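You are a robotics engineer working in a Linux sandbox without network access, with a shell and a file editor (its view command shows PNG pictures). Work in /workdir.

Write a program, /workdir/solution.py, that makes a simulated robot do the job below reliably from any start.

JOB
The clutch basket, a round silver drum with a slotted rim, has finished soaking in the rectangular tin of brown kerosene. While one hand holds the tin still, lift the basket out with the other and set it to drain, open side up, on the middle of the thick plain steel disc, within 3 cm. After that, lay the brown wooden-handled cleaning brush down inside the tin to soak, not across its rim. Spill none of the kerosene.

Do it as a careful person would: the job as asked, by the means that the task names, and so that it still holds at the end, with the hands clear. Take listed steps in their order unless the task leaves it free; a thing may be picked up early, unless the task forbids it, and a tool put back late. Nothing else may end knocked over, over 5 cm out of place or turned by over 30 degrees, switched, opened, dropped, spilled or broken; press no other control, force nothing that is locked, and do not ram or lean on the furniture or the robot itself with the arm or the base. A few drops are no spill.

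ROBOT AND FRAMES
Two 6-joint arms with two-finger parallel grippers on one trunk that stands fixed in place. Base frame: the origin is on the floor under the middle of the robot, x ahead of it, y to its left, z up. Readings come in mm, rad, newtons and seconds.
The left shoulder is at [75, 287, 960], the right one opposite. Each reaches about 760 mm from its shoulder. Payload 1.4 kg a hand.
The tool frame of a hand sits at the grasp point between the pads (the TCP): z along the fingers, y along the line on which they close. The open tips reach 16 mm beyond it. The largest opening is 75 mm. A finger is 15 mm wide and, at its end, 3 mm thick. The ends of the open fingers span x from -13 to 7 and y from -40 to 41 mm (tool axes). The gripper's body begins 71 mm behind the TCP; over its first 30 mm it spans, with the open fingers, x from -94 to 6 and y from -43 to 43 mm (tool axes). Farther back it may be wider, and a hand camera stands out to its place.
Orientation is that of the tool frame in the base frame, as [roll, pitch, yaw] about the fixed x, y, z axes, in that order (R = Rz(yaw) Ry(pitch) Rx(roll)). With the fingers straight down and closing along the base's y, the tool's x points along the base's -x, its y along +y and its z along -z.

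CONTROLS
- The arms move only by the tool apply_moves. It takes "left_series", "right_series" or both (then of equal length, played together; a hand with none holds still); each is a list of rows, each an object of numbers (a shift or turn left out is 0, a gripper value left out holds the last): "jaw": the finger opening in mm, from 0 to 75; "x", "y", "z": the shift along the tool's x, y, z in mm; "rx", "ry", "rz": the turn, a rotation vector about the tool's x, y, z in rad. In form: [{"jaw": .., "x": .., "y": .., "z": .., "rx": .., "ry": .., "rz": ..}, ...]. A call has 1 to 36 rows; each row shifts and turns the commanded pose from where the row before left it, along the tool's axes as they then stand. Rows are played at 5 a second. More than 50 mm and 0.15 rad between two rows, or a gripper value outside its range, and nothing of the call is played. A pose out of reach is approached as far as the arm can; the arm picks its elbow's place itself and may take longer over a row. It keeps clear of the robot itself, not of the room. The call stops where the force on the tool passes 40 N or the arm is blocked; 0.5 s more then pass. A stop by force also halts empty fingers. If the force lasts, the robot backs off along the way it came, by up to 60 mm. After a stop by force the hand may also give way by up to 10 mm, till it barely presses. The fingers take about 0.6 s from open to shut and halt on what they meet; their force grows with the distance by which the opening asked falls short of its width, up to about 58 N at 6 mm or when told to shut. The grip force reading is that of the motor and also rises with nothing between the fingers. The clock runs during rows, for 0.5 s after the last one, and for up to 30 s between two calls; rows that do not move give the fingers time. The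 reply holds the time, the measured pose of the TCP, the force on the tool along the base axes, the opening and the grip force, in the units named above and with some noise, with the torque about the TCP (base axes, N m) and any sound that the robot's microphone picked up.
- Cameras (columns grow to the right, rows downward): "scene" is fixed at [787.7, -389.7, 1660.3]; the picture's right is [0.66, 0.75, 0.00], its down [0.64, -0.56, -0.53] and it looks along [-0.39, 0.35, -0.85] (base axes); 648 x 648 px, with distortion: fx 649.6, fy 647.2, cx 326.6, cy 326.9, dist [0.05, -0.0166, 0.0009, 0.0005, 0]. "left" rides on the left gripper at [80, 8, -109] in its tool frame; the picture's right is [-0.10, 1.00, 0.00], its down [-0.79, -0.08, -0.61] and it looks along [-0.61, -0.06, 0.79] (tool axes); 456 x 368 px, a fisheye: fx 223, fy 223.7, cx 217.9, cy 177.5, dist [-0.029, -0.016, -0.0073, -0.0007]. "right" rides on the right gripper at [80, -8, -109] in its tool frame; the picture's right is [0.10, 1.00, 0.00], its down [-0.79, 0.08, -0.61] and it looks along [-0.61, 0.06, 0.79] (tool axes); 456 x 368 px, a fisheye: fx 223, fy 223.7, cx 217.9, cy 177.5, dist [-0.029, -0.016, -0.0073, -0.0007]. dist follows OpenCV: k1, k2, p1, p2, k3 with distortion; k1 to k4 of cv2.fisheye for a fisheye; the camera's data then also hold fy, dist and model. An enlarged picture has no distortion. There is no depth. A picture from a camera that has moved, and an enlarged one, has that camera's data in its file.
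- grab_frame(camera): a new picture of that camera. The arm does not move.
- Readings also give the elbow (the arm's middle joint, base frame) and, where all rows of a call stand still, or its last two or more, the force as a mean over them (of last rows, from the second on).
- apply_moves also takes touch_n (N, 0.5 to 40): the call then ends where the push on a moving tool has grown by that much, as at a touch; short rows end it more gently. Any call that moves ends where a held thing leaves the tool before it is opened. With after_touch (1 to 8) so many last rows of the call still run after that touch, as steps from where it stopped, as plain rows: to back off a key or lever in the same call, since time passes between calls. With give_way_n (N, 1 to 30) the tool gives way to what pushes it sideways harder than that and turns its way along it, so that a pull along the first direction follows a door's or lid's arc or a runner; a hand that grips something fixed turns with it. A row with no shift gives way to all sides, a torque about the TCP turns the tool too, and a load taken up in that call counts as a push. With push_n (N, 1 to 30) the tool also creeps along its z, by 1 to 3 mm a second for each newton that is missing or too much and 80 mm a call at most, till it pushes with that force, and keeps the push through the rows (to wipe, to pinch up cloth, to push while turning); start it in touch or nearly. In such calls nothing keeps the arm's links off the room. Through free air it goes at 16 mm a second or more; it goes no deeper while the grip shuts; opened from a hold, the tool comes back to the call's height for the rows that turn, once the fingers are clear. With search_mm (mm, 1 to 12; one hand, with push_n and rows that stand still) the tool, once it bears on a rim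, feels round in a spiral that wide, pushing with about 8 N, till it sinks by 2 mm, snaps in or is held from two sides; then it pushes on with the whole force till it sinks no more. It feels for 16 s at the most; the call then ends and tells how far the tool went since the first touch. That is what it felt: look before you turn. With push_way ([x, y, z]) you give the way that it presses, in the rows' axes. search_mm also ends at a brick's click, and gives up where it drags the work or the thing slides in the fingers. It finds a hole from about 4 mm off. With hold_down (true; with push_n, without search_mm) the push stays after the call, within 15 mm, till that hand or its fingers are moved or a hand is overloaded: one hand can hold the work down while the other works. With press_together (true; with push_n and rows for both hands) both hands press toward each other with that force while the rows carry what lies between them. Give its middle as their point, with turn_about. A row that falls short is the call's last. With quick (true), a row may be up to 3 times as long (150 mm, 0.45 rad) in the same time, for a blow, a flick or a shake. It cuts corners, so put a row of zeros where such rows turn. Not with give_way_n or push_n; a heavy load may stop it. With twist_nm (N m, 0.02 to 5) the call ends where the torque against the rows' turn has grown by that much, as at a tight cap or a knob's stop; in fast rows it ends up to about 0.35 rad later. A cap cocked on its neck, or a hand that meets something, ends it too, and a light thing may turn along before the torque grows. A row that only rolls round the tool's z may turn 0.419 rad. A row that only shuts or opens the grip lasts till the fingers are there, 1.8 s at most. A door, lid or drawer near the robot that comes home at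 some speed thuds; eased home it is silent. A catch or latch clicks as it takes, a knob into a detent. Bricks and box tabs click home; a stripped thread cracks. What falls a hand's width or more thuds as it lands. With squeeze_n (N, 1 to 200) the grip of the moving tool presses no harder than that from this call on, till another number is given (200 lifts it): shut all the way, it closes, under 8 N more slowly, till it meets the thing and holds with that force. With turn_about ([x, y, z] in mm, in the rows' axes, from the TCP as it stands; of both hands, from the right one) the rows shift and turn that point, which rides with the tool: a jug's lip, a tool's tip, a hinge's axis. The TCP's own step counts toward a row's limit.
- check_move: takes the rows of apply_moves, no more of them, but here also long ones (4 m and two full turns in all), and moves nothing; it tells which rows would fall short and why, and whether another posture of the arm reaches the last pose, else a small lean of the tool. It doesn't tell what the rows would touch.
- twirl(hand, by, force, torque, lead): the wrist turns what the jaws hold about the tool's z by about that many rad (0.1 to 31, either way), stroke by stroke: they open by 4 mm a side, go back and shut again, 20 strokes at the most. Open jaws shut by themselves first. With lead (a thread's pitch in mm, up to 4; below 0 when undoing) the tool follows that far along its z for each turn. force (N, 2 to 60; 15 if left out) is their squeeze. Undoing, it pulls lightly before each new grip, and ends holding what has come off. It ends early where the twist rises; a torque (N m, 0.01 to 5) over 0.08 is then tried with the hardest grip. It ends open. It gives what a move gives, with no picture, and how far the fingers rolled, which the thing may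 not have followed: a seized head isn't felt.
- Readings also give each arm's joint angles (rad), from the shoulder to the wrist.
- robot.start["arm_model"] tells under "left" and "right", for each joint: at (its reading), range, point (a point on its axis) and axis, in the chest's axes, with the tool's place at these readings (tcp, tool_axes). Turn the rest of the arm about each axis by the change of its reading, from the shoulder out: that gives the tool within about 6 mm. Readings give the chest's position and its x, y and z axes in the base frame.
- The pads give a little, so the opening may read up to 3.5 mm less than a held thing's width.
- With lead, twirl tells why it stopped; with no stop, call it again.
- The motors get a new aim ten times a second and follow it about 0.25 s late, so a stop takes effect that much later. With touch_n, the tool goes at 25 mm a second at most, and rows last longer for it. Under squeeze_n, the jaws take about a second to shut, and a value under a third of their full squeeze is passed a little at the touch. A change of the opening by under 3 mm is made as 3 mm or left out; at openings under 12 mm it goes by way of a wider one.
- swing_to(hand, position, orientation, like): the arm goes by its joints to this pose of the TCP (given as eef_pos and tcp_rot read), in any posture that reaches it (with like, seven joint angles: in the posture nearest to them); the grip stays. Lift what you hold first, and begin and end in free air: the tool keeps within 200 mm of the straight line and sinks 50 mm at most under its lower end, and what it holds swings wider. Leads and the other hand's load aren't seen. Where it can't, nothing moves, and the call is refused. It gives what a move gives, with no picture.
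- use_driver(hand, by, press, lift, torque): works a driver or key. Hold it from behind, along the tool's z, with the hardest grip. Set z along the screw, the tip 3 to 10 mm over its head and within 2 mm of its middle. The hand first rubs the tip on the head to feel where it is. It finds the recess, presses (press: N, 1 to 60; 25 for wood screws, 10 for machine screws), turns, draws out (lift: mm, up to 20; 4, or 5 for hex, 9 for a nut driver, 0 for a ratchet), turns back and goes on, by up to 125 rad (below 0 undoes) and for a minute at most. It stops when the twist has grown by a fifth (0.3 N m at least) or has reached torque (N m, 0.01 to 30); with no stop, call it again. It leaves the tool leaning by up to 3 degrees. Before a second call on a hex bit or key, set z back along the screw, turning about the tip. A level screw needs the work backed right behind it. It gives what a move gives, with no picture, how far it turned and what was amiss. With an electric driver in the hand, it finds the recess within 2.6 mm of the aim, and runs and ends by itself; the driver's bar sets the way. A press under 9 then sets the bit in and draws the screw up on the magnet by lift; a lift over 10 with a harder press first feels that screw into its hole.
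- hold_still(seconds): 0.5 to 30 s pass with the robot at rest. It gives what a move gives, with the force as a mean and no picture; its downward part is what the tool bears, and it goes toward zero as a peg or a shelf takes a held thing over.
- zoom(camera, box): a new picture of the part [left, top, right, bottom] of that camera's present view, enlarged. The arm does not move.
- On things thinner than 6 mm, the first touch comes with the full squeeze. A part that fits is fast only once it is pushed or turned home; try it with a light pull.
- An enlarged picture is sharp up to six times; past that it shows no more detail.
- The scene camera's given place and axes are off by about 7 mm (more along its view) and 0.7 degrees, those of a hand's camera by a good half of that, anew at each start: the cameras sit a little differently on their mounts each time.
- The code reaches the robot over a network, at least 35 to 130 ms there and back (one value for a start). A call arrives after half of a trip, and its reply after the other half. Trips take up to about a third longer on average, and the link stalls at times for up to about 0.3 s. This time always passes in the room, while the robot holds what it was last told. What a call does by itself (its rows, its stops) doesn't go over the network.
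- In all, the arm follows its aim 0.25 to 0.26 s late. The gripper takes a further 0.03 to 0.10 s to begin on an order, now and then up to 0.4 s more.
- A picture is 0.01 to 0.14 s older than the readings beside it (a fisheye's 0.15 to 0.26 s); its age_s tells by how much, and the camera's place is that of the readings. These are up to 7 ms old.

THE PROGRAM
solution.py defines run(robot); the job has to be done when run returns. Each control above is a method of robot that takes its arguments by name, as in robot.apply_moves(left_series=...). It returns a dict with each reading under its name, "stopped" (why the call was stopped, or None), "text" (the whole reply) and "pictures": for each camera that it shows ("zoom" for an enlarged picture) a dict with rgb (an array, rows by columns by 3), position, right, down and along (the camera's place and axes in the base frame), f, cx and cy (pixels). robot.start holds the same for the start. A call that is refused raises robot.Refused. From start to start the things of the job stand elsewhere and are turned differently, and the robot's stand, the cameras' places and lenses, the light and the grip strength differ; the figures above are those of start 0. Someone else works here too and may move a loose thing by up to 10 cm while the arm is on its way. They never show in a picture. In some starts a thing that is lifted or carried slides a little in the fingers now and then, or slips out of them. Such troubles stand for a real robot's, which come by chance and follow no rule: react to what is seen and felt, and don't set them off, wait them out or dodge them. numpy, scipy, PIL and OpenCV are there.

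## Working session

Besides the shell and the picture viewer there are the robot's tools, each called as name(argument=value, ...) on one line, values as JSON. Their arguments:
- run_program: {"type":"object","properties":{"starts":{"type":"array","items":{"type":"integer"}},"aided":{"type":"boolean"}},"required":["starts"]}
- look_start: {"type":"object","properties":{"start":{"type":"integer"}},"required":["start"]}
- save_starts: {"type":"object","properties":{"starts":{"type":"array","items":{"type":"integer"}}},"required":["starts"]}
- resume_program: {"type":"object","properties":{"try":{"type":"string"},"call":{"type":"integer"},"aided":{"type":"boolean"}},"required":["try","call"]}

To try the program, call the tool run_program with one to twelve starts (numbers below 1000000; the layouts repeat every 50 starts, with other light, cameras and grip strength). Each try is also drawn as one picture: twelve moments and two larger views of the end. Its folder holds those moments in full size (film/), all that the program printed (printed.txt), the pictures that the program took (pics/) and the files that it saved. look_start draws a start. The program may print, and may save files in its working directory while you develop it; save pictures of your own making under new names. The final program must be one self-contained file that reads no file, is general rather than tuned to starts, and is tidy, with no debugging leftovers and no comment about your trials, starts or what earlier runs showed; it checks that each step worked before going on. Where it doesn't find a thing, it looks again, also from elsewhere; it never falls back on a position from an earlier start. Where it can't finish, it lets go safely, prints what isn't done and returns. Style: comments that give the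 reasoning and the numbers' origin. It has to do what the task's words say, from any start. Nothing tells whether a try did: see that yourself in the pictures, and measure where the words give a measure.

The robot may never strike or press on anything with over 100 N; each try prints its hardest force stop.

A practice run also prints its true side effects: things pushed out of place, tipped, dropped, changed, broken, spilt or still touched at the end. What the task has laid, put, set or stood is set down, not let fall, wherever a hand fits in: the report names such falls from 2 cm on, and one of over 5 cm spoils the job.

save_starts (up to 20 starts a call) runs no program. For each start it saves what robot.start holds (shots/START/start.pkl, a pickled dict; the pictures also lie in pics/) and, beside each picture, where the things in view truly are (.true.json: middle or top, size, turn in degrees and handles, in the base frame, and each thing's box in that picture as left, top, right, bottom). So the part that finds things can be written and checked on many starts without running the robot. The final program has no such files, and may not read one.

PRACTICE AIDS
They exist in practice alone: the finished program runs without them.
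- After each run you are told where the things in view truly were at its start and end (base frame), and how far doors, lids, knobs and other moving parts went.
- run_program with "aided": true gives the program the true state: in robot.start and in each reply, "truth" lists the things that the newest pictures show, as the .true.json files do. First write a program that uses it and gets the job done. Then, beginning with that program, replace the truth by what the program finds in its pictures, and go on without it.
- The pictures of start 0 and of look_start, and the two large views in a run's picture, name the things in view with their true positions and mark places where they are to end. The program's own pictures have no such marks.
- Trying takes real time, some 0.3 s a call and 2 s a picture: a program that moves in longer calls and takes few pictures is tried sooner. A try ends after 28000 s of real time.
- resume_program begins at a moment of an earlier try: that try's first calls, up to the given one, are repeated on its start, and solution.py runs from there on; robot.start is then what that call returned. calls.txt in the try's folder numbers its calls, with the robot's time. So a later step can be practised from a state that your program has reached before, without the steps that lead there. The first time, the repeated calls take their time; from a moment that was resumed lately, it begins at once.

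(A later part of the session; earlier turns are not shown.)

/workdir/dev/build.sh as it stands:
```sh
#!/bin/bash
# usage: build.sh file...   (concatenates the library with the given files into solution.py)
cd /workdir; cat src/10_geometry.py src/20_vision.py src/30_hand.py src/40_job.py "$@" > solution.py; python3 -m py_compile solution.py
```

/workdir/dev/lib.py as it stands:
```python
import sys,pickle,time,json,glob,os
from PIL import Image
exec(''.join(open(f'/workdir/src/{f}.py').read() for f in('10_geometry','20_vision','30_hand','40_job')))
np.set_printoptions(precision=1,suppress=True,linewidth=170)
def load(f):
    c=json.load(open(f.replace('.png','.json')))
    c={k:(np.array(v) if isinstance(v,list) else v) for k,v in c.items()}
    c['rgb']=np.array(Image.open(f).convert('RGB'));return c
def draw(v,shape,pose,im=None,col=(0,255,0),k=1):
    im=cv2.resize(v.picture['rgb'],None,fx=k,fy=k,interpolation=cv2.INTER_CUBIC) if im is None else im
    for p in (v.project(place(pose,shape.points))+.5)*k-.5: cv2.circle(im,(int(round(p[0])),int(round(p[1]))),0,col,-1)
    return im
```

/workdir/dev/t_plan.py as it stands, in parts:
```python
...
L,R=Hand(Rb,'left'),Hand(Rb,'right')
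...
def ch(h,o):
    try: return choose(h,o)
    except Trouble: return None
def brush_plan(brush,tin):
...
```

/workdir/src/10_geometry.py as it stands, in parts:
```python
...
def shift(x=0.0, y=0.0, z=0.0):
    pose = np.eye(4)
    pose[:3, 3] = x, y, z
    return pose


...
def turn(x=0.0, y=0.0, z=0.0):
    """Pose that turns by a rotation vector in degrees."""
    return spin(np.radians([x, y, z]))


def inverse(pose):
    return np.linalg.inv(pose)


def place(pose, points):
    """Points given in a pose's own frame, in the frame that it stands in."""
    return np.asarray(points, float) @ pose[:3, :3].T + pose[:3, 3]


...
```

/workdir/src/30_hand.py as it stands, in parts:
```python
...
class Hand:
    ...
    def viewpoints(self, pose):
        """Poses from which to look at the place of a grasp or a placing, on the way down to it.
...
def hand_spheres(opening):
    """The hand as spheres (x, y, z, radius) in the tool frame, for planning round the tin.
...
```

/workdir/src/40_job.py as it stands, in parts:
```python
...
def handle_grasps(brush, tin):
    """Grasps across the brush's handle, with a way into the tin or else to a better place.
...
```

```bash
cd /workdir && ls runs | tail -14 && cat dev/wrap.py && cat dev/edit.py && cut -c1-220 runs/026_start102/log.txt | tail -70
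```

```text
026_start101
026_start102
026_start103
026_start112
026_start113
026_start133
026_start134
026_start135
026_start136
026_start137
026_start139
027_start113
028_start113
029_start113


# ---- development logging only
import pickle, time, copy
np.set_printoptions(precision=1, suppress=True, linewidth=200)
LOG = open('log.txt', 'w'); REC = []; TRUTH = {}; NOW = [0]
def note(*a): print(f'{NOW[0]:5.1f}', *a, file=LOG, flush=True)
def D(a, b): return difference(a, b) * [1, 1, 1, 57.3, 57.3, 57.3]
def desc(p): return f"{p[:3,3]} az{azimuth(p):.0f} t{np.degrees(np.arccos(-p[2,2])):.0f}"
def tdesc(p): return f"{p[:3,3]} y{heading(p):.0f} p{-np.degrees(np.arcsin(p[2,0])):.0f} r{np.degrees(np.arcsin(p[2,1])):.0f}"
def tr(n):
    t = TRUTH.get(n)
    return '' if not t else f"T{t['centre']} y{t.get('yaw')} s{t.get('tilt')}"
def wrap(owner, name, after):
    old = getattr(owner, name)
    def new(*a, **k):
        try: r = old(*a, **k)
        except Trouble as e:
            note('  !', name, e); raise
        after(r, *a, **k); return r
    setattr(owner, name, new)
_pic = Job.picture
def picture(self, camera):
    r = self.robot.grab_frame(camera=camera); TRUTH.clear()
    TRUTH.update({t['name'].split()[-1]: t for t in r.get('truth', [])})
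    return r['pictures'][camera]
Job.picture = picture
_tr = Hand.take_readings
def take(self, reply): NOW[0] = reply.get('t', 0); _tr(self, reply)
Hand.take_readings = take
def rec(kind, view, **k):
    REC.append(dict(kind=kind, picture=dict(view.picture), camera=view.camera, tool=view.tool, doubt=view.doubt, open=view.open.copy(), truth=dict(TRUTH), **k))
    return len(REC) - 1
def a_spot(r, self, thing, view, area):
    n = rec('spot', view, name=thing.name, pose=thing.pose, area=area, tin=self.tin.pose, result=tuple(r))
    note(f'#{n} spot', thing.name, view.hand.name if view.hand else 'scene', f'm{r.merit:.2f}', tdesc(r.pose), 'hand', D(view.tool, r.tool), tr(thing.name))
wrap(Job, 'spot', a_spot)
_sh = Job.see_held
def see_held(self, hand, picture):
    global fit
    before = hand.pose @ hand.held; old = fit; got = []
    def f(*a, **k): got.append((a[0], old(*a, **k))); return got[-1][1]
    fit = f
    try: _sh(self, hand, picture)
    finally: fit = old
    view, r = max(got, key=lambda g: g[1].merit)
    n = rec('held', view, name=hand.carried.name, pose=before, tin=self.tin.pose, result=tuple(r))
    now = hand.pose @ inverse(r.tool) @ r.pose
    note(f'#{n} held', hand.carried.name, f'm{r.merit:.2f}', tdesc(now), 'slid', D(before, now), 'open', hand.opening, tr(hand.carried.name))
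Job.see_held = see_held
wrap(Hand, 'touch_down', lambda r, h, p: note(h.name, f'touch {r:.1f}', D(p, h.pose)))
wrap(Hand, 'grip', lambda r, h, *a, **k: note(h.name, 'grip', h.opening))
wrap(Hand, 'release', lambda r, h, *a, **k: note(h.name, 'release', desc(h.pose)))
wrap(Hand, 'lower', lambda r, h, p: note(h.name, 'lowered', desc(p), D(p, h.pose)))
_bit = Job.brush_in_tin
def a_move(r, h, p, *a, **k):
    if h.miss(p) > 6: note(h.name, 'MISS', desc(p), D(p, h.pose), np.degrees(h.load))
wrap(Hand, 'move', a_move)
wrap(Hand, 'play', lambda *a, **k: None)
STEPS = []
_st = Hand.step_to
def step_to(self, pose, speed):
    before, load = self.angles, self.load
    lag = _st(self, pose, speed)
    STEPS.append(dict(t=NOW[0], name=self.name, before=before, load=load, aim=lag + self.angles, after=self.angles, goal=self.solve(self.as_read(pose), self.angles)[0], miss=D(pose, self.pose), carried=self.carried and self.carried.name, pos=pose[:3, 3]))
    return lag
Hand.step_to = step_to
_choose = choose
def choose(hand, options, former=None, loyalty=0):
    p = _choose(hand, options, former, loyalty)
    if former is None or apart(p, former) > 15 or angle(p, former) > 8: note(hand.name, 'plan', desc(p))
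    return p
_run = run
def run(robot):
    t0 = time.process_time()
    try: _run(robot)
    finally:
        note('cpu', round(time.process_time() - t0)); pickle.dump(REC, open('rec.pkl', 'wb')); pickle.dump(STEPS, open('steps.pkl', 'wb'))
def sub(f,a,b):
    f={'g':'src/10_geometry.py','v':'src/20_vision.py','h':'src/30_hand.py','j':'src/40_job.py'}.get(f,f)
    s=open(f).read(); assert s.count(a)==1,(f,a,s.count(a)); open(f,'w').write(s.replace(a,b))
def cut(f,a,b,new):
    f={'g':'src/10_geometry.py','v':'src/20_vision.py','h':'src/30_hand.py','j':'src/40_job.py'}.get(f,f)
    s=open(f).read(); assert s.count(a)==1,(f,a,s.count(a)); i=s.index(a); j=s.index(b,i) if b else len(s); open(f,'w').write(s[:i]+new+s[j:])
 48.5 right MISS [599.1 -42.2 804.8] az-14 t47 [-6.5 -3.  -4.9 -0.8  1.4  0.1] [-0.1 -1.4 -1.1 -0.2  0.4 -0.3]
 59.4 right plan [ 596.  -382.   816.9] az-13 t47
 68.7 #10 held basket m0.15 [ 607.7 -322.1  909.9] y2 p-1 r-1 slid [-2.1  1.1 -3.5 -0.6 -0.5  0.1] open 5.2 T[614.0, -329.0, 895.0] y-93.0 s2
 68.7 #11 spot disc right m0.82 [ 610.1 -320.7  786. ] y-0 p-0 r0 hand [ 0.2 -0.3  7.2  0.6 -0.  -0.1] T[612.0, -326.0, 773.0] y150.0 s0
 74.1 right lowered [ 593.5 -378.2  846.9] az-14 t47 [-0.8  0.1 -2.5 -0.1  0.  -0. ]
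 75.5 right lowered [ 593.5 -378.2  826.9] az-14 t47 [ 1.   0.3  0.3 -0.  -0.2  0. ]
 77.4 right touch 6.1 [ 4.6  0.6  6.1  0.  -1.3 -0. ]
 80.5 right release [ 597.3 -378.   820.9] az-14 t48
 83.5 #12 spot basket right m0.61 [ 609.6 -320.6  829. ] y-1 p-0 r0 hand [-0.1 -0.   1.  -0.   0.2  0. ] T[614.0, -324.0, 808.0] y-93.0 s0
 83.5 #13 spot disc right m0.00 [ 607.1 -333.1  786. ] y-1 p-0 r0 hand [0. 0. 0. 0. 0. 0.] T[612.0, -326.0, 773.0] y150.0 s0
 89.3 left release [550.2 121.6 822.3] az2 t37
 92.3 #14 spot tin left m0.79 [603.4  21.8 835. ] y2 p-0 r0 hand [ 0.6 -0.3 -1.8 -0.   0.   0.2] T[610.0, 20.0, 797.0] y-90.0 s0
 93.9 left plan [533.7 267.8 776.9] az55 t19
 98.1 #15 spot brush left m0.76 [507.7 234.1 772.5] y-124 p-1 r0 hand [ 0.1  0.1 -3.2  0.2 -0.2 -0.2] T[512.0, 241.0, 767.0] y-125.0 s1
 98.1 left plan [524.3 259.1 776.5] az-94 t37
106.1 #16 spot brush left m0.62 [516.2 267.5 772.5] y-124 p-1 r0 hand [-0.   0.3  5.2 -0.2  0.2  0. ] T[512.0, 241.0, 767.0] y-125.0 s1
108.2 #17 spot brush left m0.76 [516.  261.6 772.5] y-124 p-1 r0 hand [-0.1  0.1  2.7  0.   0.2  0. ] T[512.0, 241.0, 767.0] y-125.0 s1
108.2 left plan [538.4 294.8 776.7] az56 t19
117.4 #18 spot brush left m0.71 [508.2 234.8 772.5] y-124 p-1 r0 hand [ 0.2  0.1 -6.2  0.   0.  -0. ] T[512.0, 241.0, 767.0] y-125.0 s1
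122.2 #19 spot brush left m0.78 [507.9 234.4 772.5] y-123 p-1 r0 hand [ 0.   0.  -2.1  0.2 -0.3 -0. ] T[512.0, 241.0, 767.0] y-125.0 s1
126.6 #20 spot brush left m0.66 [508.4 232.9 772.5] y-124 p-1 r0 hand [-0.   0.1  1.  -0.  -0.   0. ] T[512.0, 241.0, 767.0] y-125.0 s1
129.8 left lowered [530.8 266.3 782.7] az56 t19 [-0.8  0.  -2.   0.   0.4 -0. ]
133.9 left touch -9.3 [-0.9  0.3 -9.3  0.   0.3  0.1]
136.7 left grip 19.9
140.2 #21 held brush m0.67 [505.8 234.  903. ] y-124 p-0 r0 slid [-4.1  0.5 -0.4  0.5 -0.5 -0.2] open 19.9 T[509.0, 243.0, 898.0] y-125.0 s1
140.2 left plan [469.1 322.1 769.5] az110 t19
153.2 left lowered [469.1 322.1 799.5] az110 t19 [-0.9  0.1 -2.7 -0.1  0.3  0. ]
154.6 left lowered [469.1 322.1 779.5] az110 t19 [ 1.  -0.   2.1  0.  -0.6  0. ]
157.7 left touch 1.3 [ 0.4 -0.1  1.3 -0.2 -0.1 -0.1]
160.0 left release [468.8 321.8 771.4] az110 t19
163.6 #22 spot brush left m0.65 [479.  283.8 772.5] y-70 p-1 r0 hand [ 0.1 -0.1 -1.4  0.1  0.  -0. ] T[471.0, 293.0, 767.0] y-71.0 s1
165.0 left plan [468.7 312.1 776.5] az-70 t37
174.7 #23 spot brush left m0.55 [468.7 324.2 772.5] y-70 p-1 r0 hand [ 0.  -0.   1.5 -0.2 -0.1 -0. ] T[471.0, 293.0, 767.0] y-71.0 s1
176.7 #24 spot brush left m0.67 [467.9 326.  772.5] y-70 p-1 r0 hand [ 0.  -0.1  1.5 -0.3 -0.1  0. ] T[471.0, 293.0, 767.0] y-71.0 s1
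180.1 #25 spot brush left m0.67 [470.2 320.9 772.5] y-70 p-1 r0 hand [-0.1  0.3  0.5 -0.2  0.  -0. ] T[471.0, 293.0, 767.0] y-71.0 s1
184.7 left lowered [459.7 349.3 782.5] az-70 t37 [-0.8 -1.  -1.1 -0.  -0.1  0.3]
189.0 left touch -8.0 [-1.  -0.4 -8.  -0.6  0.2  0.5]
191.6 left grip 20.3
195.1 #26 held brush m0.29 [473.9 326.7 905.2] y-71 p-6 r1 slid [ 3.6  3.3  2.8 -5.  -1.8 -0.9] open 19.9 T[474.0, 296.0, 893.0] y-71.0 s4
195.1 left plan [549.2  77.4 851.2] az-52 t21
198.6 #27 held brush m0.28 [553.7  57.1 903.9] y-53 p11 r-0 slid [ 0.3 -0.   0.4  0.8  0.5  0.3] open 19.9 T[556.0, 42.0, 879.0] y-54.0 s24
198.6 #28 spot tin left m0.50 [609.8  32.4 835. ] y1 p-0 r0 hand [-0.1 -0.  -1.   0.1 -0.7 -0.1] T[610.0, 20.0, 797.0] y-90.0 s0
206.7 left lowered [556.5  89.3 850.3] az-54 t22 [ 0.2  0.3 -0.3  0.   0.1 -0. ]
212.6   ! lower something is in the way of the left hand
215.0 left plan [556.5  89.3 850.3] az-54 t22
216.0 #29 held brush m0.28 [560.3  70.2 903.8] y-55 p9 r-0 slid [-0.6  0.2  2.  -1.5 -1.  -0.2] open 19.9 T[562.0, 51.0, 880.0] y-56.0 s21
216.0 #30 spot tin left m0.55 [612.9  34.9 835. ] y1 p-0 r0 hand [-0.   0.   0.3 -0.2 -0.2  0.2] T[610.0, 20.0, 797.0] y-90.0 s0
216.0 left plan [460.1 314.9 768.1] az-54 t30
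227.7 left lowered [460.1 314.9 798.1] az-54 t30 [ 1.1 -0.8  0.3 -0.5 -0.4 -0.2]
228.8   ! lower something is in the way of the left hand
229.8 left touch 20.0 [ 9.7 -5.7 20.  -2.1 -2.6 -0.7]
232.3 left release [470.3 308.9 789.2] az-55 t34
235.7 #31 spot brush left m0.69 [492.4 284.7 772.5] y-56 p-1 r0 hand [ 0.1 -0.  -1.3 -0.3 -0.1 -0. ] T[495.0, 263.0, 767.0] y-56.0 s1
237.1 left plan [475.4 309.4 776.1] az-56 t42
239.9 #32 spot brush left m0.75 [493.7 283.2 772.5] y-56 p-1 r0 hand [ 0.4 -0.6  2.5 -0.9 -0.5  0. ] T[495.0, 263.0, 767.0] y-56.0 s1
244.1 #33 spot brush left m0.74 [494.  280.8 772.5] y-56 p-1 r0 hand [-0.   0.1 -0.8 -0.5 -0.2  0. ] T[495.0, 263.0, 767.0] y-56.0 s1
249.8 left lowered [477.1 305.8 782.1] az-56 t42 [ 0.4 -0.3 -1.5  0.   0.1  0.2]
253.9 left touch -7.4 [ 0.3 -0.3 -7.4 -0.5 -0.1 -0.1]
256.6 left grip 20.3
260.2 #34 held brush m0.32 [495.  284.2 899.6] y-57 p0 r-0 slid [ 2.8  1.6 -3.2  0.7  0.3 -1.3] open 20.3 T[496.0, 265.0, 896.0] y-57.0 s1
260.2 left plan [560.8  91.  854.9] az-53 t32
264.2 #35 held brush m0.29 [581.9  70.9 903.8] y-53 p10 r0 slid [-0.   0.5 -0.3  0.4  0.1  0.2] open 19.9 T[583.0, 60.0, 896.0] y-54.0 s12
264.2 #36 spot tin left m0.57 [610.2  32.3 835. ] y0 p-0 r0 hand [ 0.  -0.1 -2.4  1.8 -0.6 -0.2] T[610.0, 20.0, 797.0] y-90.0 s0
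270.6 left lowered [558.9  88.7 855. ] az-53 t32 [ 1.9 -1.2  1.7 -0.2 -0.2 -0.1]
277.3 left lowered [572.2  70.  806. ] az-53 t32 [ 1.4 -1.  -0.8 -0.3 -0.4 -0. ]
279.4 left release [572.5  68.3 803.5] az-54 t33
281.0 left MISS [572.5  68.3 843.5] az-54 t33 [-1.8  0.2 -5.9  0.4  0.5 -0.1] [ 0.4 -0.2 -0.5  0.2  0.3  0.1]
282.6 #37 spot tin left m0.65 [610.   32.7 835. ] y1 p-0 r0 hand [ 0.  -0.  -0.1  0.4  0.4 -0. ] T[610.0, 20.0, 797.0] y-90.0 s0
282.6 #38 spot brush left m0.55 [587.7  54.2 789.7] y-54 p-6 r0 hand [-0.3  0.4 -2.7  0.1  0.1 -0. ] T[592.0, 36.0, 780.0] y-55.0 s7
288.8 cpu 31
```

```bash
cd /workdir && cat dev/first.py; cat dev/sum.py; cat dev/st.py; ls dev src
```

```text
# first looks at the tin with large made-up hand errors: how often is the right fit found
from t_rec import *
from multiprocessing import Pool
import random
items=[]
for f in sorted(glob.glob('runs/02[456]_*/rec.pkl')):
    for r in pickle.load(open(f,'rb')):
        if r['kind']=='spot' and r['name']=='tin' and r['picture']['rgb'].shape[0]<600 and r['doubt'][3,3]>.05 and r['result'][0]>.52: items.append(r)
N=int(sys.argv[1]);random.seed(0);items=random.sample(items,min(N,len(items)))
def one(i):
    r=items[i];v=mkview(r);good=Sighting(*r['result']);g=np.random.default_rng(i)
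    e=g.normal(size=6);e*=np.sqrt(14)/np.linalg.norm(e)
    tool=nudge(good.tool,spread(9,8,4,3)@e,good.tool[:3,3]);v.camera=tool@inverse(v.tool)@v.camera;v.tool=tool
    tin=job_things()[0];tin.pose=good.pose;out=[]
    for k in (1,1.5):
        v.doubt=Hand.FIRST_DOUBT*k;t=time.time();b=tin.spot(v,around(tin.pose,130),None)
        rel=difference(inverse(good.tool)@good.pose,inverse(b.tool)@b.pose)
        out+=[b.merit,np.linalg.norm(rel[:3]),np.degrees(np.linalg.norm(rel[3:])),time.time()-t]
    return [good.merit]+out
with Pool(2) as p: R=np.array(p.map(one,range(len(items)),1))
np.set_printoptions(precision=2)
ok=[(R[:,2+4*k]<5)&(R[:,3+4*k]<2.5) for k in (0,1)]
print(len(R),'ok',[o.sum() for o in ok],'time',R[:,[4,8]].mean(0),'ok merits min',[R[o,1+4*k].min() for k,o in enumerate(ok)])
print(R[~(ok[0]&ok[1])][:,[0,1,2,3,5,6,7]])
import sys,glob,re,collections
for d in sorted(glob.glob(f'runs/{sys.argv[1]}_*')):
    L=open(d+'/log.txt').read().splitlines();m=collections.defaultdict(list)
    for l in L:
        g=re.search(r'(spot|held) (\w+) (\w+ )?m(-?[\d.]+)',l)
        if g and g[3]!='scene ': m[g[1][0]+g[2]+(g[3] or ' ')[0]].append(float(g[4]))
    tr=[l.split('!')[1][:60] for l in L if '!' in l and '! move' not in l]
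    touch=[l.split('touch')[1].split()[0] for l in L if 'touch' in l]
    print(d[9:],L[-1].split()[-1]+'s cpu',' '.join(f"{k}{min(v)*100:.0f}-{max(v)*100:.0f}" for k,v in m.items() if k[0]=='s' and k!='sdiscr'),'disc',m['sdiscr'],'touch',' '.join(touch),tr or '')
import pickle,numpy as np,sys
np.set_printoptions(precision=1,suppress=True,linewidth=220)
S=pickle.load(open(f'runs/{sys.argv[1]}/steps.pkl','rb'))
for s in S:
    if float(sys.argv[2])<=s['t']<=float(sys.argv[3]):
        print(f"{s['t']:.1f}",s['name'][0],s['carried'] and s['carried'][:2],s['pos'].round(),'miss',s['miss'].round(),'load',np.degrees(s['load']),'lag',np.degrees(s['aim']-s['after']),'q',np.degrees(s['after']).round())
dev:
a.png
b.png
ba.py
base.py
build.sh
edit.py
exp1.py
exp2.py
exp3.py
exp4.py
exp5.py
exp6.py
exp7.py
fake.py
first.py
fit.py
full.py
geo.py
helds.pkl
kin.py
lag.py
lag2.py
lean.py
lib.py
m0.png
m18.png
m27.png
m36.png
m9.png
mk_tins.py
model.py
mont.py
moved.py
o1.txt
o2.txt
p1.txt
p2.txt
plan.py
plan2.py
resume.py
show.py
src_v1
src_v2
src_v3
src_v4
src_v5
src_v6
src_v7
st.py
steps.py
sum.py
sweep.py
sweep26.pkl
sweep5.pkl
sweep8.pkl
t_basket.py
t_plan.py
t_rec.py
t_scene.py
tab.py
tb_k40.npy
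tb_kero.npy
tb_old.npy
tb_step.npy
tin_truth.pkl
tin_truth.py
tin_truth.txt
tinbench.py
tinbench2.py
tinbench3.py
tincal.py
tinlib.py
tinref.pkl
tinref.py
tinref2.py
tins.pkl
tinshow.py
wrap.py
wrong.py
x.py

src:
10_geometry.py
20_vision.py
30_hand.py
40_job.py
```

```bash
cd /workdir && cat dev/t_plan.py; cat dev/fake.py; cat dev/t_rec.py; cat dev/exp7.py; cat dev/x.py | head -40; ls shots | tr '\n' ' '
```

```text
from lib import *
class Rb:
    start=pickle.load(open('shots/0/start.pkl','rb'))
L,R=Hand(Rb,'left'),Hand(Rb,'right')
def desc(p):
    z=p[:3,2];return f"az{azimuth(p):.0f} t{np.degrees(np.arccos(-z[2])):.0f}"
def ch(h,o):
    try: return choose(h,o)
    except Trouble: return None
def brush_plan(brush,tin):
    out=[];t0=time.time()
    for k in range(4):
        g=ch(L,handle_grasps(brush,tin))
        if g is None: out.append(f'y{heading(brush):.0f} NOGRASP');break
        skew=(azimuth(g)-heading(brush)+90)%180-90;x=(inverse(brush)@g)[0,3]
        out.append(f"[y{heading(brush):.0f} s{x:.0f} k{skew:.0f} {desc(g)}]")
        held=inverse(g)@brush@shift(x)@turn(z=skew)@shift(-x)
        p=ch(L,tin_placings(held,tin))
        if p is not None: b=shift(*way_in(p@held).sum(0))@p;out.append(f"tin {desc(p)} room{room_round(b,30,tin):.0f} el{L.solve(b,L.model_angles)[0][2]:.2f}");break
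        p=choose(L,bench_placings(held,tin));brush=p@held
    else: out.append('LOOP')
    return ' '.join(out)+f' {time.time()-t0:.1f}s'
if __name__=='__main__':
  for s in map(int,sys.argv[1:]):
    T={t['name'].split()[-1]:t for t in json.load(open(f'shots/{s}/pics/000_scene.true.json'))['things']}
    tin=shift(*T['tin']['centre'][:2],835);basket=raised(tin,-29);disc=shift(*T['disc']['centre'][:2],786);brush=shift(*T['brush']['centre'][:2],772)@turn(z=T['brush']['yaw'])
    t0=time.time();w=choose(L,wall_grasps(tin));g=choose(R,basket_grasps(basket,disc,tin,w))
    d=ch(R,disc_placings(g,inverse(g)@basket,disc,tin))
    print(s,tin[:2,3],desc(w),'|',desc(g),round(room_round(g,30,tin)),'|',desc(d) if d is not None else 'NONE',f'{time.time()-t0:.1f}s |',brush[:2,3],brush_plan(brush,tin),flush=True)

# ---- development only: stands in for someone moving things, by shifting what the program believes
_need = Job.need
_come = Job.come_over
FAKE = dict(early=0, late=set())
def rng_for(self): return np.random.default_rng(int(abs(self.robot.start['left_eef_pos'][0]) * 10 + abs(self.robot.start['right_eef_pos'][1]) * 1000))
def need(self, hand, *things):
    _need(self, hand, *things)
    if things == (self.disc, self.basket) and not FAKE['early']:
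        FAKE['early'] = 1; g = rng_for(self); FAKE['g'] = g
        for th in (self.disc, self.brush):
            for _ in range(100):
                p = shift(*95 * radial(g.uniform(0, 360))) @ th.pose @ turn(z=g.uniform(-40, 40) * (th is self.brush))
                if beside_tin(self.tin.pose, place(p, th.shape.points))[0].min() > 35 and 370 < p[0, 3] < 680: break
            th.pose = p; note('FAKE early', th.name, tdesc(p))
Job.need = need
def come(self, hand, thing, plan):
    goal = _come(self, hand, thing, plan)
    if thing in (self.disc, self.brush) and thing not in FAKE['late']:
        FAKE['late'].add(thing); g = FAKE['g']; d = g.choice([35, 50, 65, 80, 100])
        for _ in range(100):
            s = shift(*d * radial(g.uniform(0, 360)))
            if beside_tin(self.tin.pose, place(s @ thing.pose, thing.shape.points))[0].min() > 40 and hand.ease(s @ goal) > .5 and hand.ease(s @ hand.pose) > .2: break
        else: return goal
        note('FAKE late', thing.name, s[:3, 3]); thing.pose = s @ thing.pose; goal = s @ goal
        hand.travel(s @ hand.pose)
    return goal
Job.come_over = come
from lib import *
def mkview(r):
    v=View(r['picture']);v.camera=r['camera'];v.tool=r['tool'];v.open=r['open']
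    v.doubt=np.diag(r['doubt']) if np.ndim(r['doubt'])==1 else r['doubt'];return v
def tdesc(p): return f"{p[:3,3]} y{heading(p):.0f} p{-np.degrees(np.arcsin(p[2,0])):.1f} r{np.degrees(np.arcsin(p[2,1])):.1f}"
def grip_doubt(tool,sig=(5,3,5,1.5,4,1.5)):
    return block_diag(tool[:3,:3],tool[:3,:3])@np.diag(np.r_[sig[:3],np.radians(sig[3:])])
if __name__=='__main__':
  R=pickle.load(open(sys.argv[1]+'/rec.pkl','rb'));which=list(map(int,sys.argv[3:])) or range(len(R))
  for n in which:
    r=R[n]
    if r['name']!=sys.argv[2] and sys.argv[2]!='all':continue
    things={t.name:t for t in job_things()};th=things[r['name']];things['tin'].pose=r['tin'];th.pose=r['pose'];v=mkview(r);T=r['truth'].get(r['name'])
    t0=time.time()
    if r['kind']=='spot':
        b=th.spot(v,r['area'],None if th.name=='tin' else r['tin']);p=b.pose
    else:
        v.doubt=grip_doubt(v.tool);b=fit(v,th.shape,r['pose'],spread(),r['tin'],tries=16);p=v.tool@inverse(b.tool)@b.pose
    print(n,r['kind'],r['name'],'scene' if r['picture']['rgb'].shape[0]>600 else 'hand',f"old {r['result'][0]:.2f} new {b.merit:.2f}",tdesc(p),difference(v.tool,b.tool)*[1,1,1,57,57,57],T and (T['centre'],T['yaw'],T['tilt']),f'{time.time()-t0:.1f}s')

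def run(robot):
    np.set_printoptions(precision=1, suppress=True, linewidth=200)
    print([t for t in robot.start.get('truth', []) if 'tub' in t['name']])
    def pose_of(r):
        p = shift(*r['left_eef_pos']); p[:3, :3] = Rotation.from_euler('xyz', r['left_tcp_rot']).as_matrix(); return p
    def go(r, d, n):
        d = pose_of(r)[:3, :3].T @ d / n
        return robot.apply_moves(left_series=[dict(x=d[0], y=d[1], z=d[2])] * n + [dict(x=0.)])
    r = go(robot.start, np.array((-60, -60, 90.)), 5)
    for k in range(3):
        p = pose_of(r)
        if k == 2: p = shift(0, -10, 0) @ p @ turn(y=5)
        r2 = robot.swing_to(hand='left', position=p[:3, 3].tolist(), orientation=Rotation.from_matrix(p[:3, :3]).as_euler('xyz').tolist(), like=r['left_joint angles'])
        print('swing', round(r2['t'] - r['t'], 1), difference(p, pose_of(r2)) * [1, 1, 1, 57, 57, 57], r2['stopped'], r2['text'].split('left_eef')[0])
        r = robot.apply_moves(left_series=[dict(x=0.)] * 3)
        print('still', difference(p, pose_of(r)) * [1, 1, 1, 57, 57, 57])
    r = robot.apply_moves(left_series=[dict(z=-10.)] * 3 + [dict(z=10.)] * 3 + [dict(x=0.)])
    print('back', difference(p, pose_of(r)) * [1, 1, 1, 57, 57, 57])
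from t_rec import *
def tub_cells(view,thr=.2,zs=(20,70,120)):
    cells=np.stack(np.meshgrid(np.arange(350,850,10.),np.arange(200,750,10.),BENCH_Z+np.array(zs),indexing='ij'),-1).reshape(-1,len(zs),3)
    red,green,blue=np.moveaxis(sample(view.colour,view.project(cells)),-1,0)
    shown=view.shows(cells)
    return cells[((green-np.maximum(red,blue)>thr)&shown).all(1),0,:2]
if __name__=='__main__':
  ims=[]
  for d in sorted(glob.glob('runs/02[3456]_*')):
    R=pickle.load(open(d+'/rec.pkl','rb'));tin=np.array(R[0]['truth']['tin']['centre'][:2])
    tub=shift(*tin+(253,649))@turn(z=-95);out=[]
    for n,r in enumerate(R):
        if r['kind']=='spot' and r['name']=='brush' and r['picture']['rgb'].shape[0]<600:
            v=mkview(r);c=tub_cells(v);rel=v.tool[:2,3]-tin
            near=np.hypot(*(rel-(60,430)))
            if len(c):
                o=np.abs(place(inverse(tub),np.c_[c,0*c[:,0]])[:,:2])-(247.5,184);outside=(np.linalg.norm(np.maximum(o,0),axis=1)+np.minimum(o.max(1),0)).max()
                cor=np.linalg.norm(c-tin-(60,430),axis=1).min()
            else: outside=cor=np.nan
            if near<190 or outside>25: out.append(f"#{n} d{near:.0f} az{azimuth(v.tool):.0f} z{v.tool[2,3]:.0f} n{len(c)} out{outside:.0f} cor{cor:.0f}")
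    if out: print(d[5:],' | '.join(out[:4]))
0 1 10 11 12 13 14 15 16 17 18 19 2 20 21 22 23 24 25 26 27 28 29 3 30 31 32 33 34 35 36 37 38 39 4 5 6 7 8 9 
```

```bash
cd /workdir && cp -r src dev/src_v8 && cat dev/lib.py && cat > dev/tub.py <<'EOF'
from t_plan import *
from multiprocessing import Pool
def clearance(g,tin):
    tub=shift(*tin[:2,3]+(253,649))@turn(z=-95);s=hand_spheres(56);out=[]
    for up in (0,20,40,60):
        p=place(g,s[:,:3])+(0,0,up);l=place(inverse(tub),p);o=np.abs(l[:,:2])-(247.5-30,184-30)
        lev=np.linalg.norm(np.maximum(o,0),axis=1)+np.minimum(o.max(1),0)-30;h=p[:,2]-913
        out.append((np.where(lev<0,np.maximum(h,lev),np.hypot(lev,np.maximum(h,0)))-s[:,3]).min())
    return min(out)
def one(s):
    T={t['name'].split()[-1]:t for t in json.load(open(f'shots/{s}/pics/000_scene.true.json'))['things']}
    tin=shift(*T['tin']['centre'][:2],835);brush=shift(*T['brush']['centre'][:2],772)@turn(z=T['brush']['yaw'])
    g=ch(L,handle_grasps(brush,tin));sp=hand_spheres(56);p=place(g,sp[:,:3]);low=p[:,2]-sp[:,3]<935
    k=np.argmax(np.where(low,p[:,1]+sp[:,3],-1e3))
    views=[clearance(v,tin) for v in L.viewpoints(g)]
    return f"{s:2d} rel{brush[:2,3]-tin[:2,3]} clear {clearance(g,tin):4.0f} v{np.round(views)} far{p[k,:2]+(0,sp[k,3])-tin[:2,3]} "+brush_plan(brush,tin)
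if __name__=='__main__':
  with Pool(2) as p:
    for l in p.map(one,list(map(int,sys.argv[1:])) or range(40),1): print(l)
EOF
dev/build.sh; time python3 dev/tub.py | cut -c1-190
```

```text
import sys,pickle,time,json,glob,os
from PIL import Image
exec(''.join(open(f'/workdir/src/{f}.py').read() for f in('10_geometry','20_vision','30_hand','40_job')))
np.set_printoptions(precision=1,suppress=True,linewidth=170)
def load(f):
    c=json.load(open(f.replace('.png','.json')))
    c={k:(np.array(v) if isinstance(v,list) else v) for k,v in c.items()}
    c['rgb']=np.array(Image.open(f).convert('RGB'));return c
def draw(v,shape,pose,im=None,col=(0,255,0),k=1):
    im=cv2.resize(v.picture['rgb'],None,fx=k,fy=k,interpolation=cv2.INTER_CUBIC) if im is None else im
    for p in (v.project(place(pose,shape.points))+.5)*k-.5: cv2.circle(im,(int(round(p[0])),int(round(p[1]))),0,col,-1)
    return im
 0 rel[-59. 223.] clear  193 v[261. 193.] far[-73.9 246. ] [y112 s-50 k-30 az82 t20] tin az-55 t10 room11 el0.80 0.9s
 1 rel[ 74. 273.] clear   91 v[83. 95.] far[-28.9 355.3] [y105 s-20 k40 az-35 t41] [y-85 s-40 k0 az-85 t47] tin az-55 t37 room8 el1.11 3.6s
 2 rel[-98. 221.] clear  163 v[225. 163.] far[-79.3 322.7] [y-125 s-30 k0 az55 t20] [y-70 s-30 k0 az-70 t41] tin az-55 t31 room12 el1.00 1.1s
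 3 rel[-121.  278.] clear  144 v[210. 145.] far[-102.   369.8] [y-129 s-30 k0 az51 t26] [y-70 s-40 k0 az-70 t36] tin az-55 t26 room13 el1.04 1.9s
 4 rel[ -6. 236.] clear  144 v[182. 144.] far[-64.9 295.5] [y-6 s-30 k0 az-6 t26] tin az-55 t16 room20 el1.45 0.3s
 5 rel[-61. 256.] clear  187 v[251. 190.] far[-77.9 297.9] [y40 s-30 k0 az40 t31] tin az-55 t21 room18 el1.08 0.4s
 6 rel[-90. 334.] clear  120 v[152. 121.] far[-188.2  473. ] [y-49 s-30 k0 az-49 t26] tin az-55 t16 room20 el1.07 0.4s
 7 rel[-57. 368.] clear   73 v[93. 73.] far[-105.7  535.5] [y-71 s-30 k0 az-71 t26] tin az-55 t16 room20 el1.29 0.4s
 8 rel[  8. 281.] clear   97 v[128.  97.] far[-133.5  355.7] [y-19 s-30 k0 az-19 t26] tin az-55 t16 room20 el1.09 0.4s
 9 rel[ 30. 221.] clear  152 v[189. 156.] far[ 20.4 273.8] [y1 s-30 k0 az1 t36] tin az-55 t26 room15 el1.05 0.5s
10 rel[-89. 289.] clear  118 v[187. 119.] far[-58.9 377.8] [y-136 s-30 k0 az44 t26] [y-70 s-40 k0 az-70 t36] tin az-55 t26 room13 el1.04 1.2s
11 rel[-11. 245.] clear  118 v[153. 118.] far[ 55.1 300.3] [y-178 s-30 k0 az2 t26] [y-70 s-30 k0 az-70 t26] tin az-55 t16 room20 el1.45 0.7s
12 rel[ 36. 226.] clear  139 v[160. 141.] far[ 15.5 280.6] [y176 s-20 k-0 az-4 t36] [y-85 s-40 k0 az-85 t47] tin az-55 t37 room8 el1.11 2.3s
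13 rel[-17. 389.] clear    2 v[59.  7.] far[-41.7 479.5] [y-102 s-30 k0 az78 t26] [y-70 s-30 k0 az-70 t26] tin az-55 t16 room20 el1.09 2.0s
14 rel[ 41. 228.] clear  119 v[117. 119.] far[-18.6 327.6] [y129 s-30 k-0 az-51 t31] [y-70 s-30 k0 az-70 t31] tin az-55 t21 room18 el1.08 1.2s
15 rel[-86. 295.] clear  172 v[207. 178.] far[-237.7  392.3] [y-22 s-40 k0 az-22 t47] tin az-55 t37 room8 el1.11 1.2s
16 rel[ 33. 232.] clear  133 v[151. 133.] far[ 31.9 285.2] [y176 s-30 k-0 az-4 t26] [y-70 s-30 k0 az-70 t26] tin az-55 t16 room20 el1.09 0.7s
17 rel[-100.  280.] clear  178 v[237. 181.] far[-102.1  333. ] [y2 s-30 k0 az2 t31] tin az-55 t21 room18 el1.08 0.4s
18 rel[-63. 390.] clear   47 v[100.  47.] far[-47.1 583.7] [y-106 s-50 k15 az-91 t26] tin az-55 t16 room9 el0.79 1.6s
19 rel[-96. 218.] clear  204 v[223. 207.] far[-216.3  352.3] [y-42 s-30 k0 az-42 t41] tin az-55 t31 room12 el1.00 0.7s
20 rel[-84. 215.] clear  180 v[211. 180.] far[-79.5 268. ] [y170 s-30 k0 az-10 t26] [y-85 s-30 k0 az-85 t36] tin az-55 t26 room15 el1.05 1.2s
21 rel[-132.  240.] clear  144 v[138. 144.] far[-111.2  414.2] [y-98 s-30 k0 az-98 t26] tin az-55 t16 room20 el1.29 0.4s
22 rel[-110.  177.] clear  253 v[302. 254.] far[-111.3  230.6] [y10 s-30 k0 az10 t26] tin az-55 t16 room20 el1.07 0.3s
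23 rel[ 27. 272.] clear   94 v[112.  94.] far[-102.6  372.8] [y-30 s-30 k0 az-30 t26] tin az-55 t16 room20 el1.29 0.4s
24 rel[-79. 354.] clear   83 v[97. 83.] far[-71.7 503.2] [y-106 s-20 k15 az-91 t14] tin az-55 t4 room29 el1.03 0.7s
25 rel[ 18. 219.] clear  164 v[208. 167.] far[  0.2 269.7] [y10 s-30 k0 az10 t36] tin az-55 t26 room15 el1.05 0.5s
26 rel[-110.  247.] clear  120 v[115. 120.] far[-88.9 425.4] [y-110 s-30 k15 az-95 t31] tin az-55 t21 room18 el1.08 0.9s
27 rel[-90. 209.] clear  209 v[216. 209.] far[-155.   285.8] [y142 s-30 k0 az-38 t20] [y-70 s-30 k0 az-70 t26] tin az-55 t16 room20 el1.29 0.8s
28 rel[ 43. 265.] clear  102 v[159. 113.] far[ 26.9 324.6] [y-119 s-20 k0 az61 t41] [y-85 s-30 k0 az-85 t36] tin az-55 t26 room15 el1.05 2.5s
29 rel[-163.  168.] clear  304 v[319. 306.] far[-194.   190.6] [y92 s-30 k-15 az77 t31] tin az-55 t21 room18 el1.08 0.6s
30 rel[-30. 207.] clear  141 v[200. 142.] far[  3.8 286.3] [y-151 s-30 k0 az29 t26] [y-70 s-30 k0 az-70 t41] tin az-55 t31 room12 el1.00 1.4s
31 rel[ 53. 226.] clear  134 v[129. 134.] far[-16.7 308.4] [y141 s-30 k0 az-39 t26] [y-85 s-30 k0 az-85 t26] tin az-55 t16 room20 el1.07 1.3s
32 rel[-101.  254.] clear  187 v[176. 187.] far[-134.5  355.3] [y114 s-30 k0 az-66 t20] [y-70 s-30 k0 az-70 t31] tin az-55 t21 room18 el1.08 1.3s
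33 rel[-16. 219.] clear  184 v[245. 187.] far[-46.6 262.3] [y35 s-30 k0 az35 t31] tin az-55 t21 room18 el1.08 0.4s
34 rel[-46. 290.] clear  111 v[131. 111.] far[-121.3  349.5] [y156 s-30 k-0 az-24 t20] [y-70 s-30 k0 az-70 t31] tin az-55 t21 room18 el1.08 0.7s
35 rel[-90. 271.] clear  180 v[222. 186.] far[-219.4  344.1] [y-16 s-30 k0 az-16 t41] tin az-55 t31 room12 el1.00 0.8s
36 rel[-47. 282.] clear   91 v[138.  91.] far[ 29.6 336.3] [y-179 s-30 k0 az1 t20] [y-70 s-30 k0 az-70 t31] tin az-55 t21 room18 el1.08 0.8s
37 rel[-108.  341.] clear   98 v[106.  98.] far[-95.6 517.9] [y-119 s-30 k30 az-89 t31] tin az-55 t21 room18 el1.08 0.8s
38 rel[-62. 287.] clear  159 v[224. 160.] far[-74.2 334.4] [y43 s-30 k0 az43 t26] tin az-55 t16 room20 el1.09 0.4s
39 rel[ 33. 305.] clear   38 v[90. 39.] far[ 80.1 377.3] [y-161 s-30 k0 az19 t26] [y-70 s-30 k0 az-70 t31] tin az-55 t21 room18 el1.08 1.0s
real	0m34.825s
user	1m6.092s
sys	0m0.191s
```

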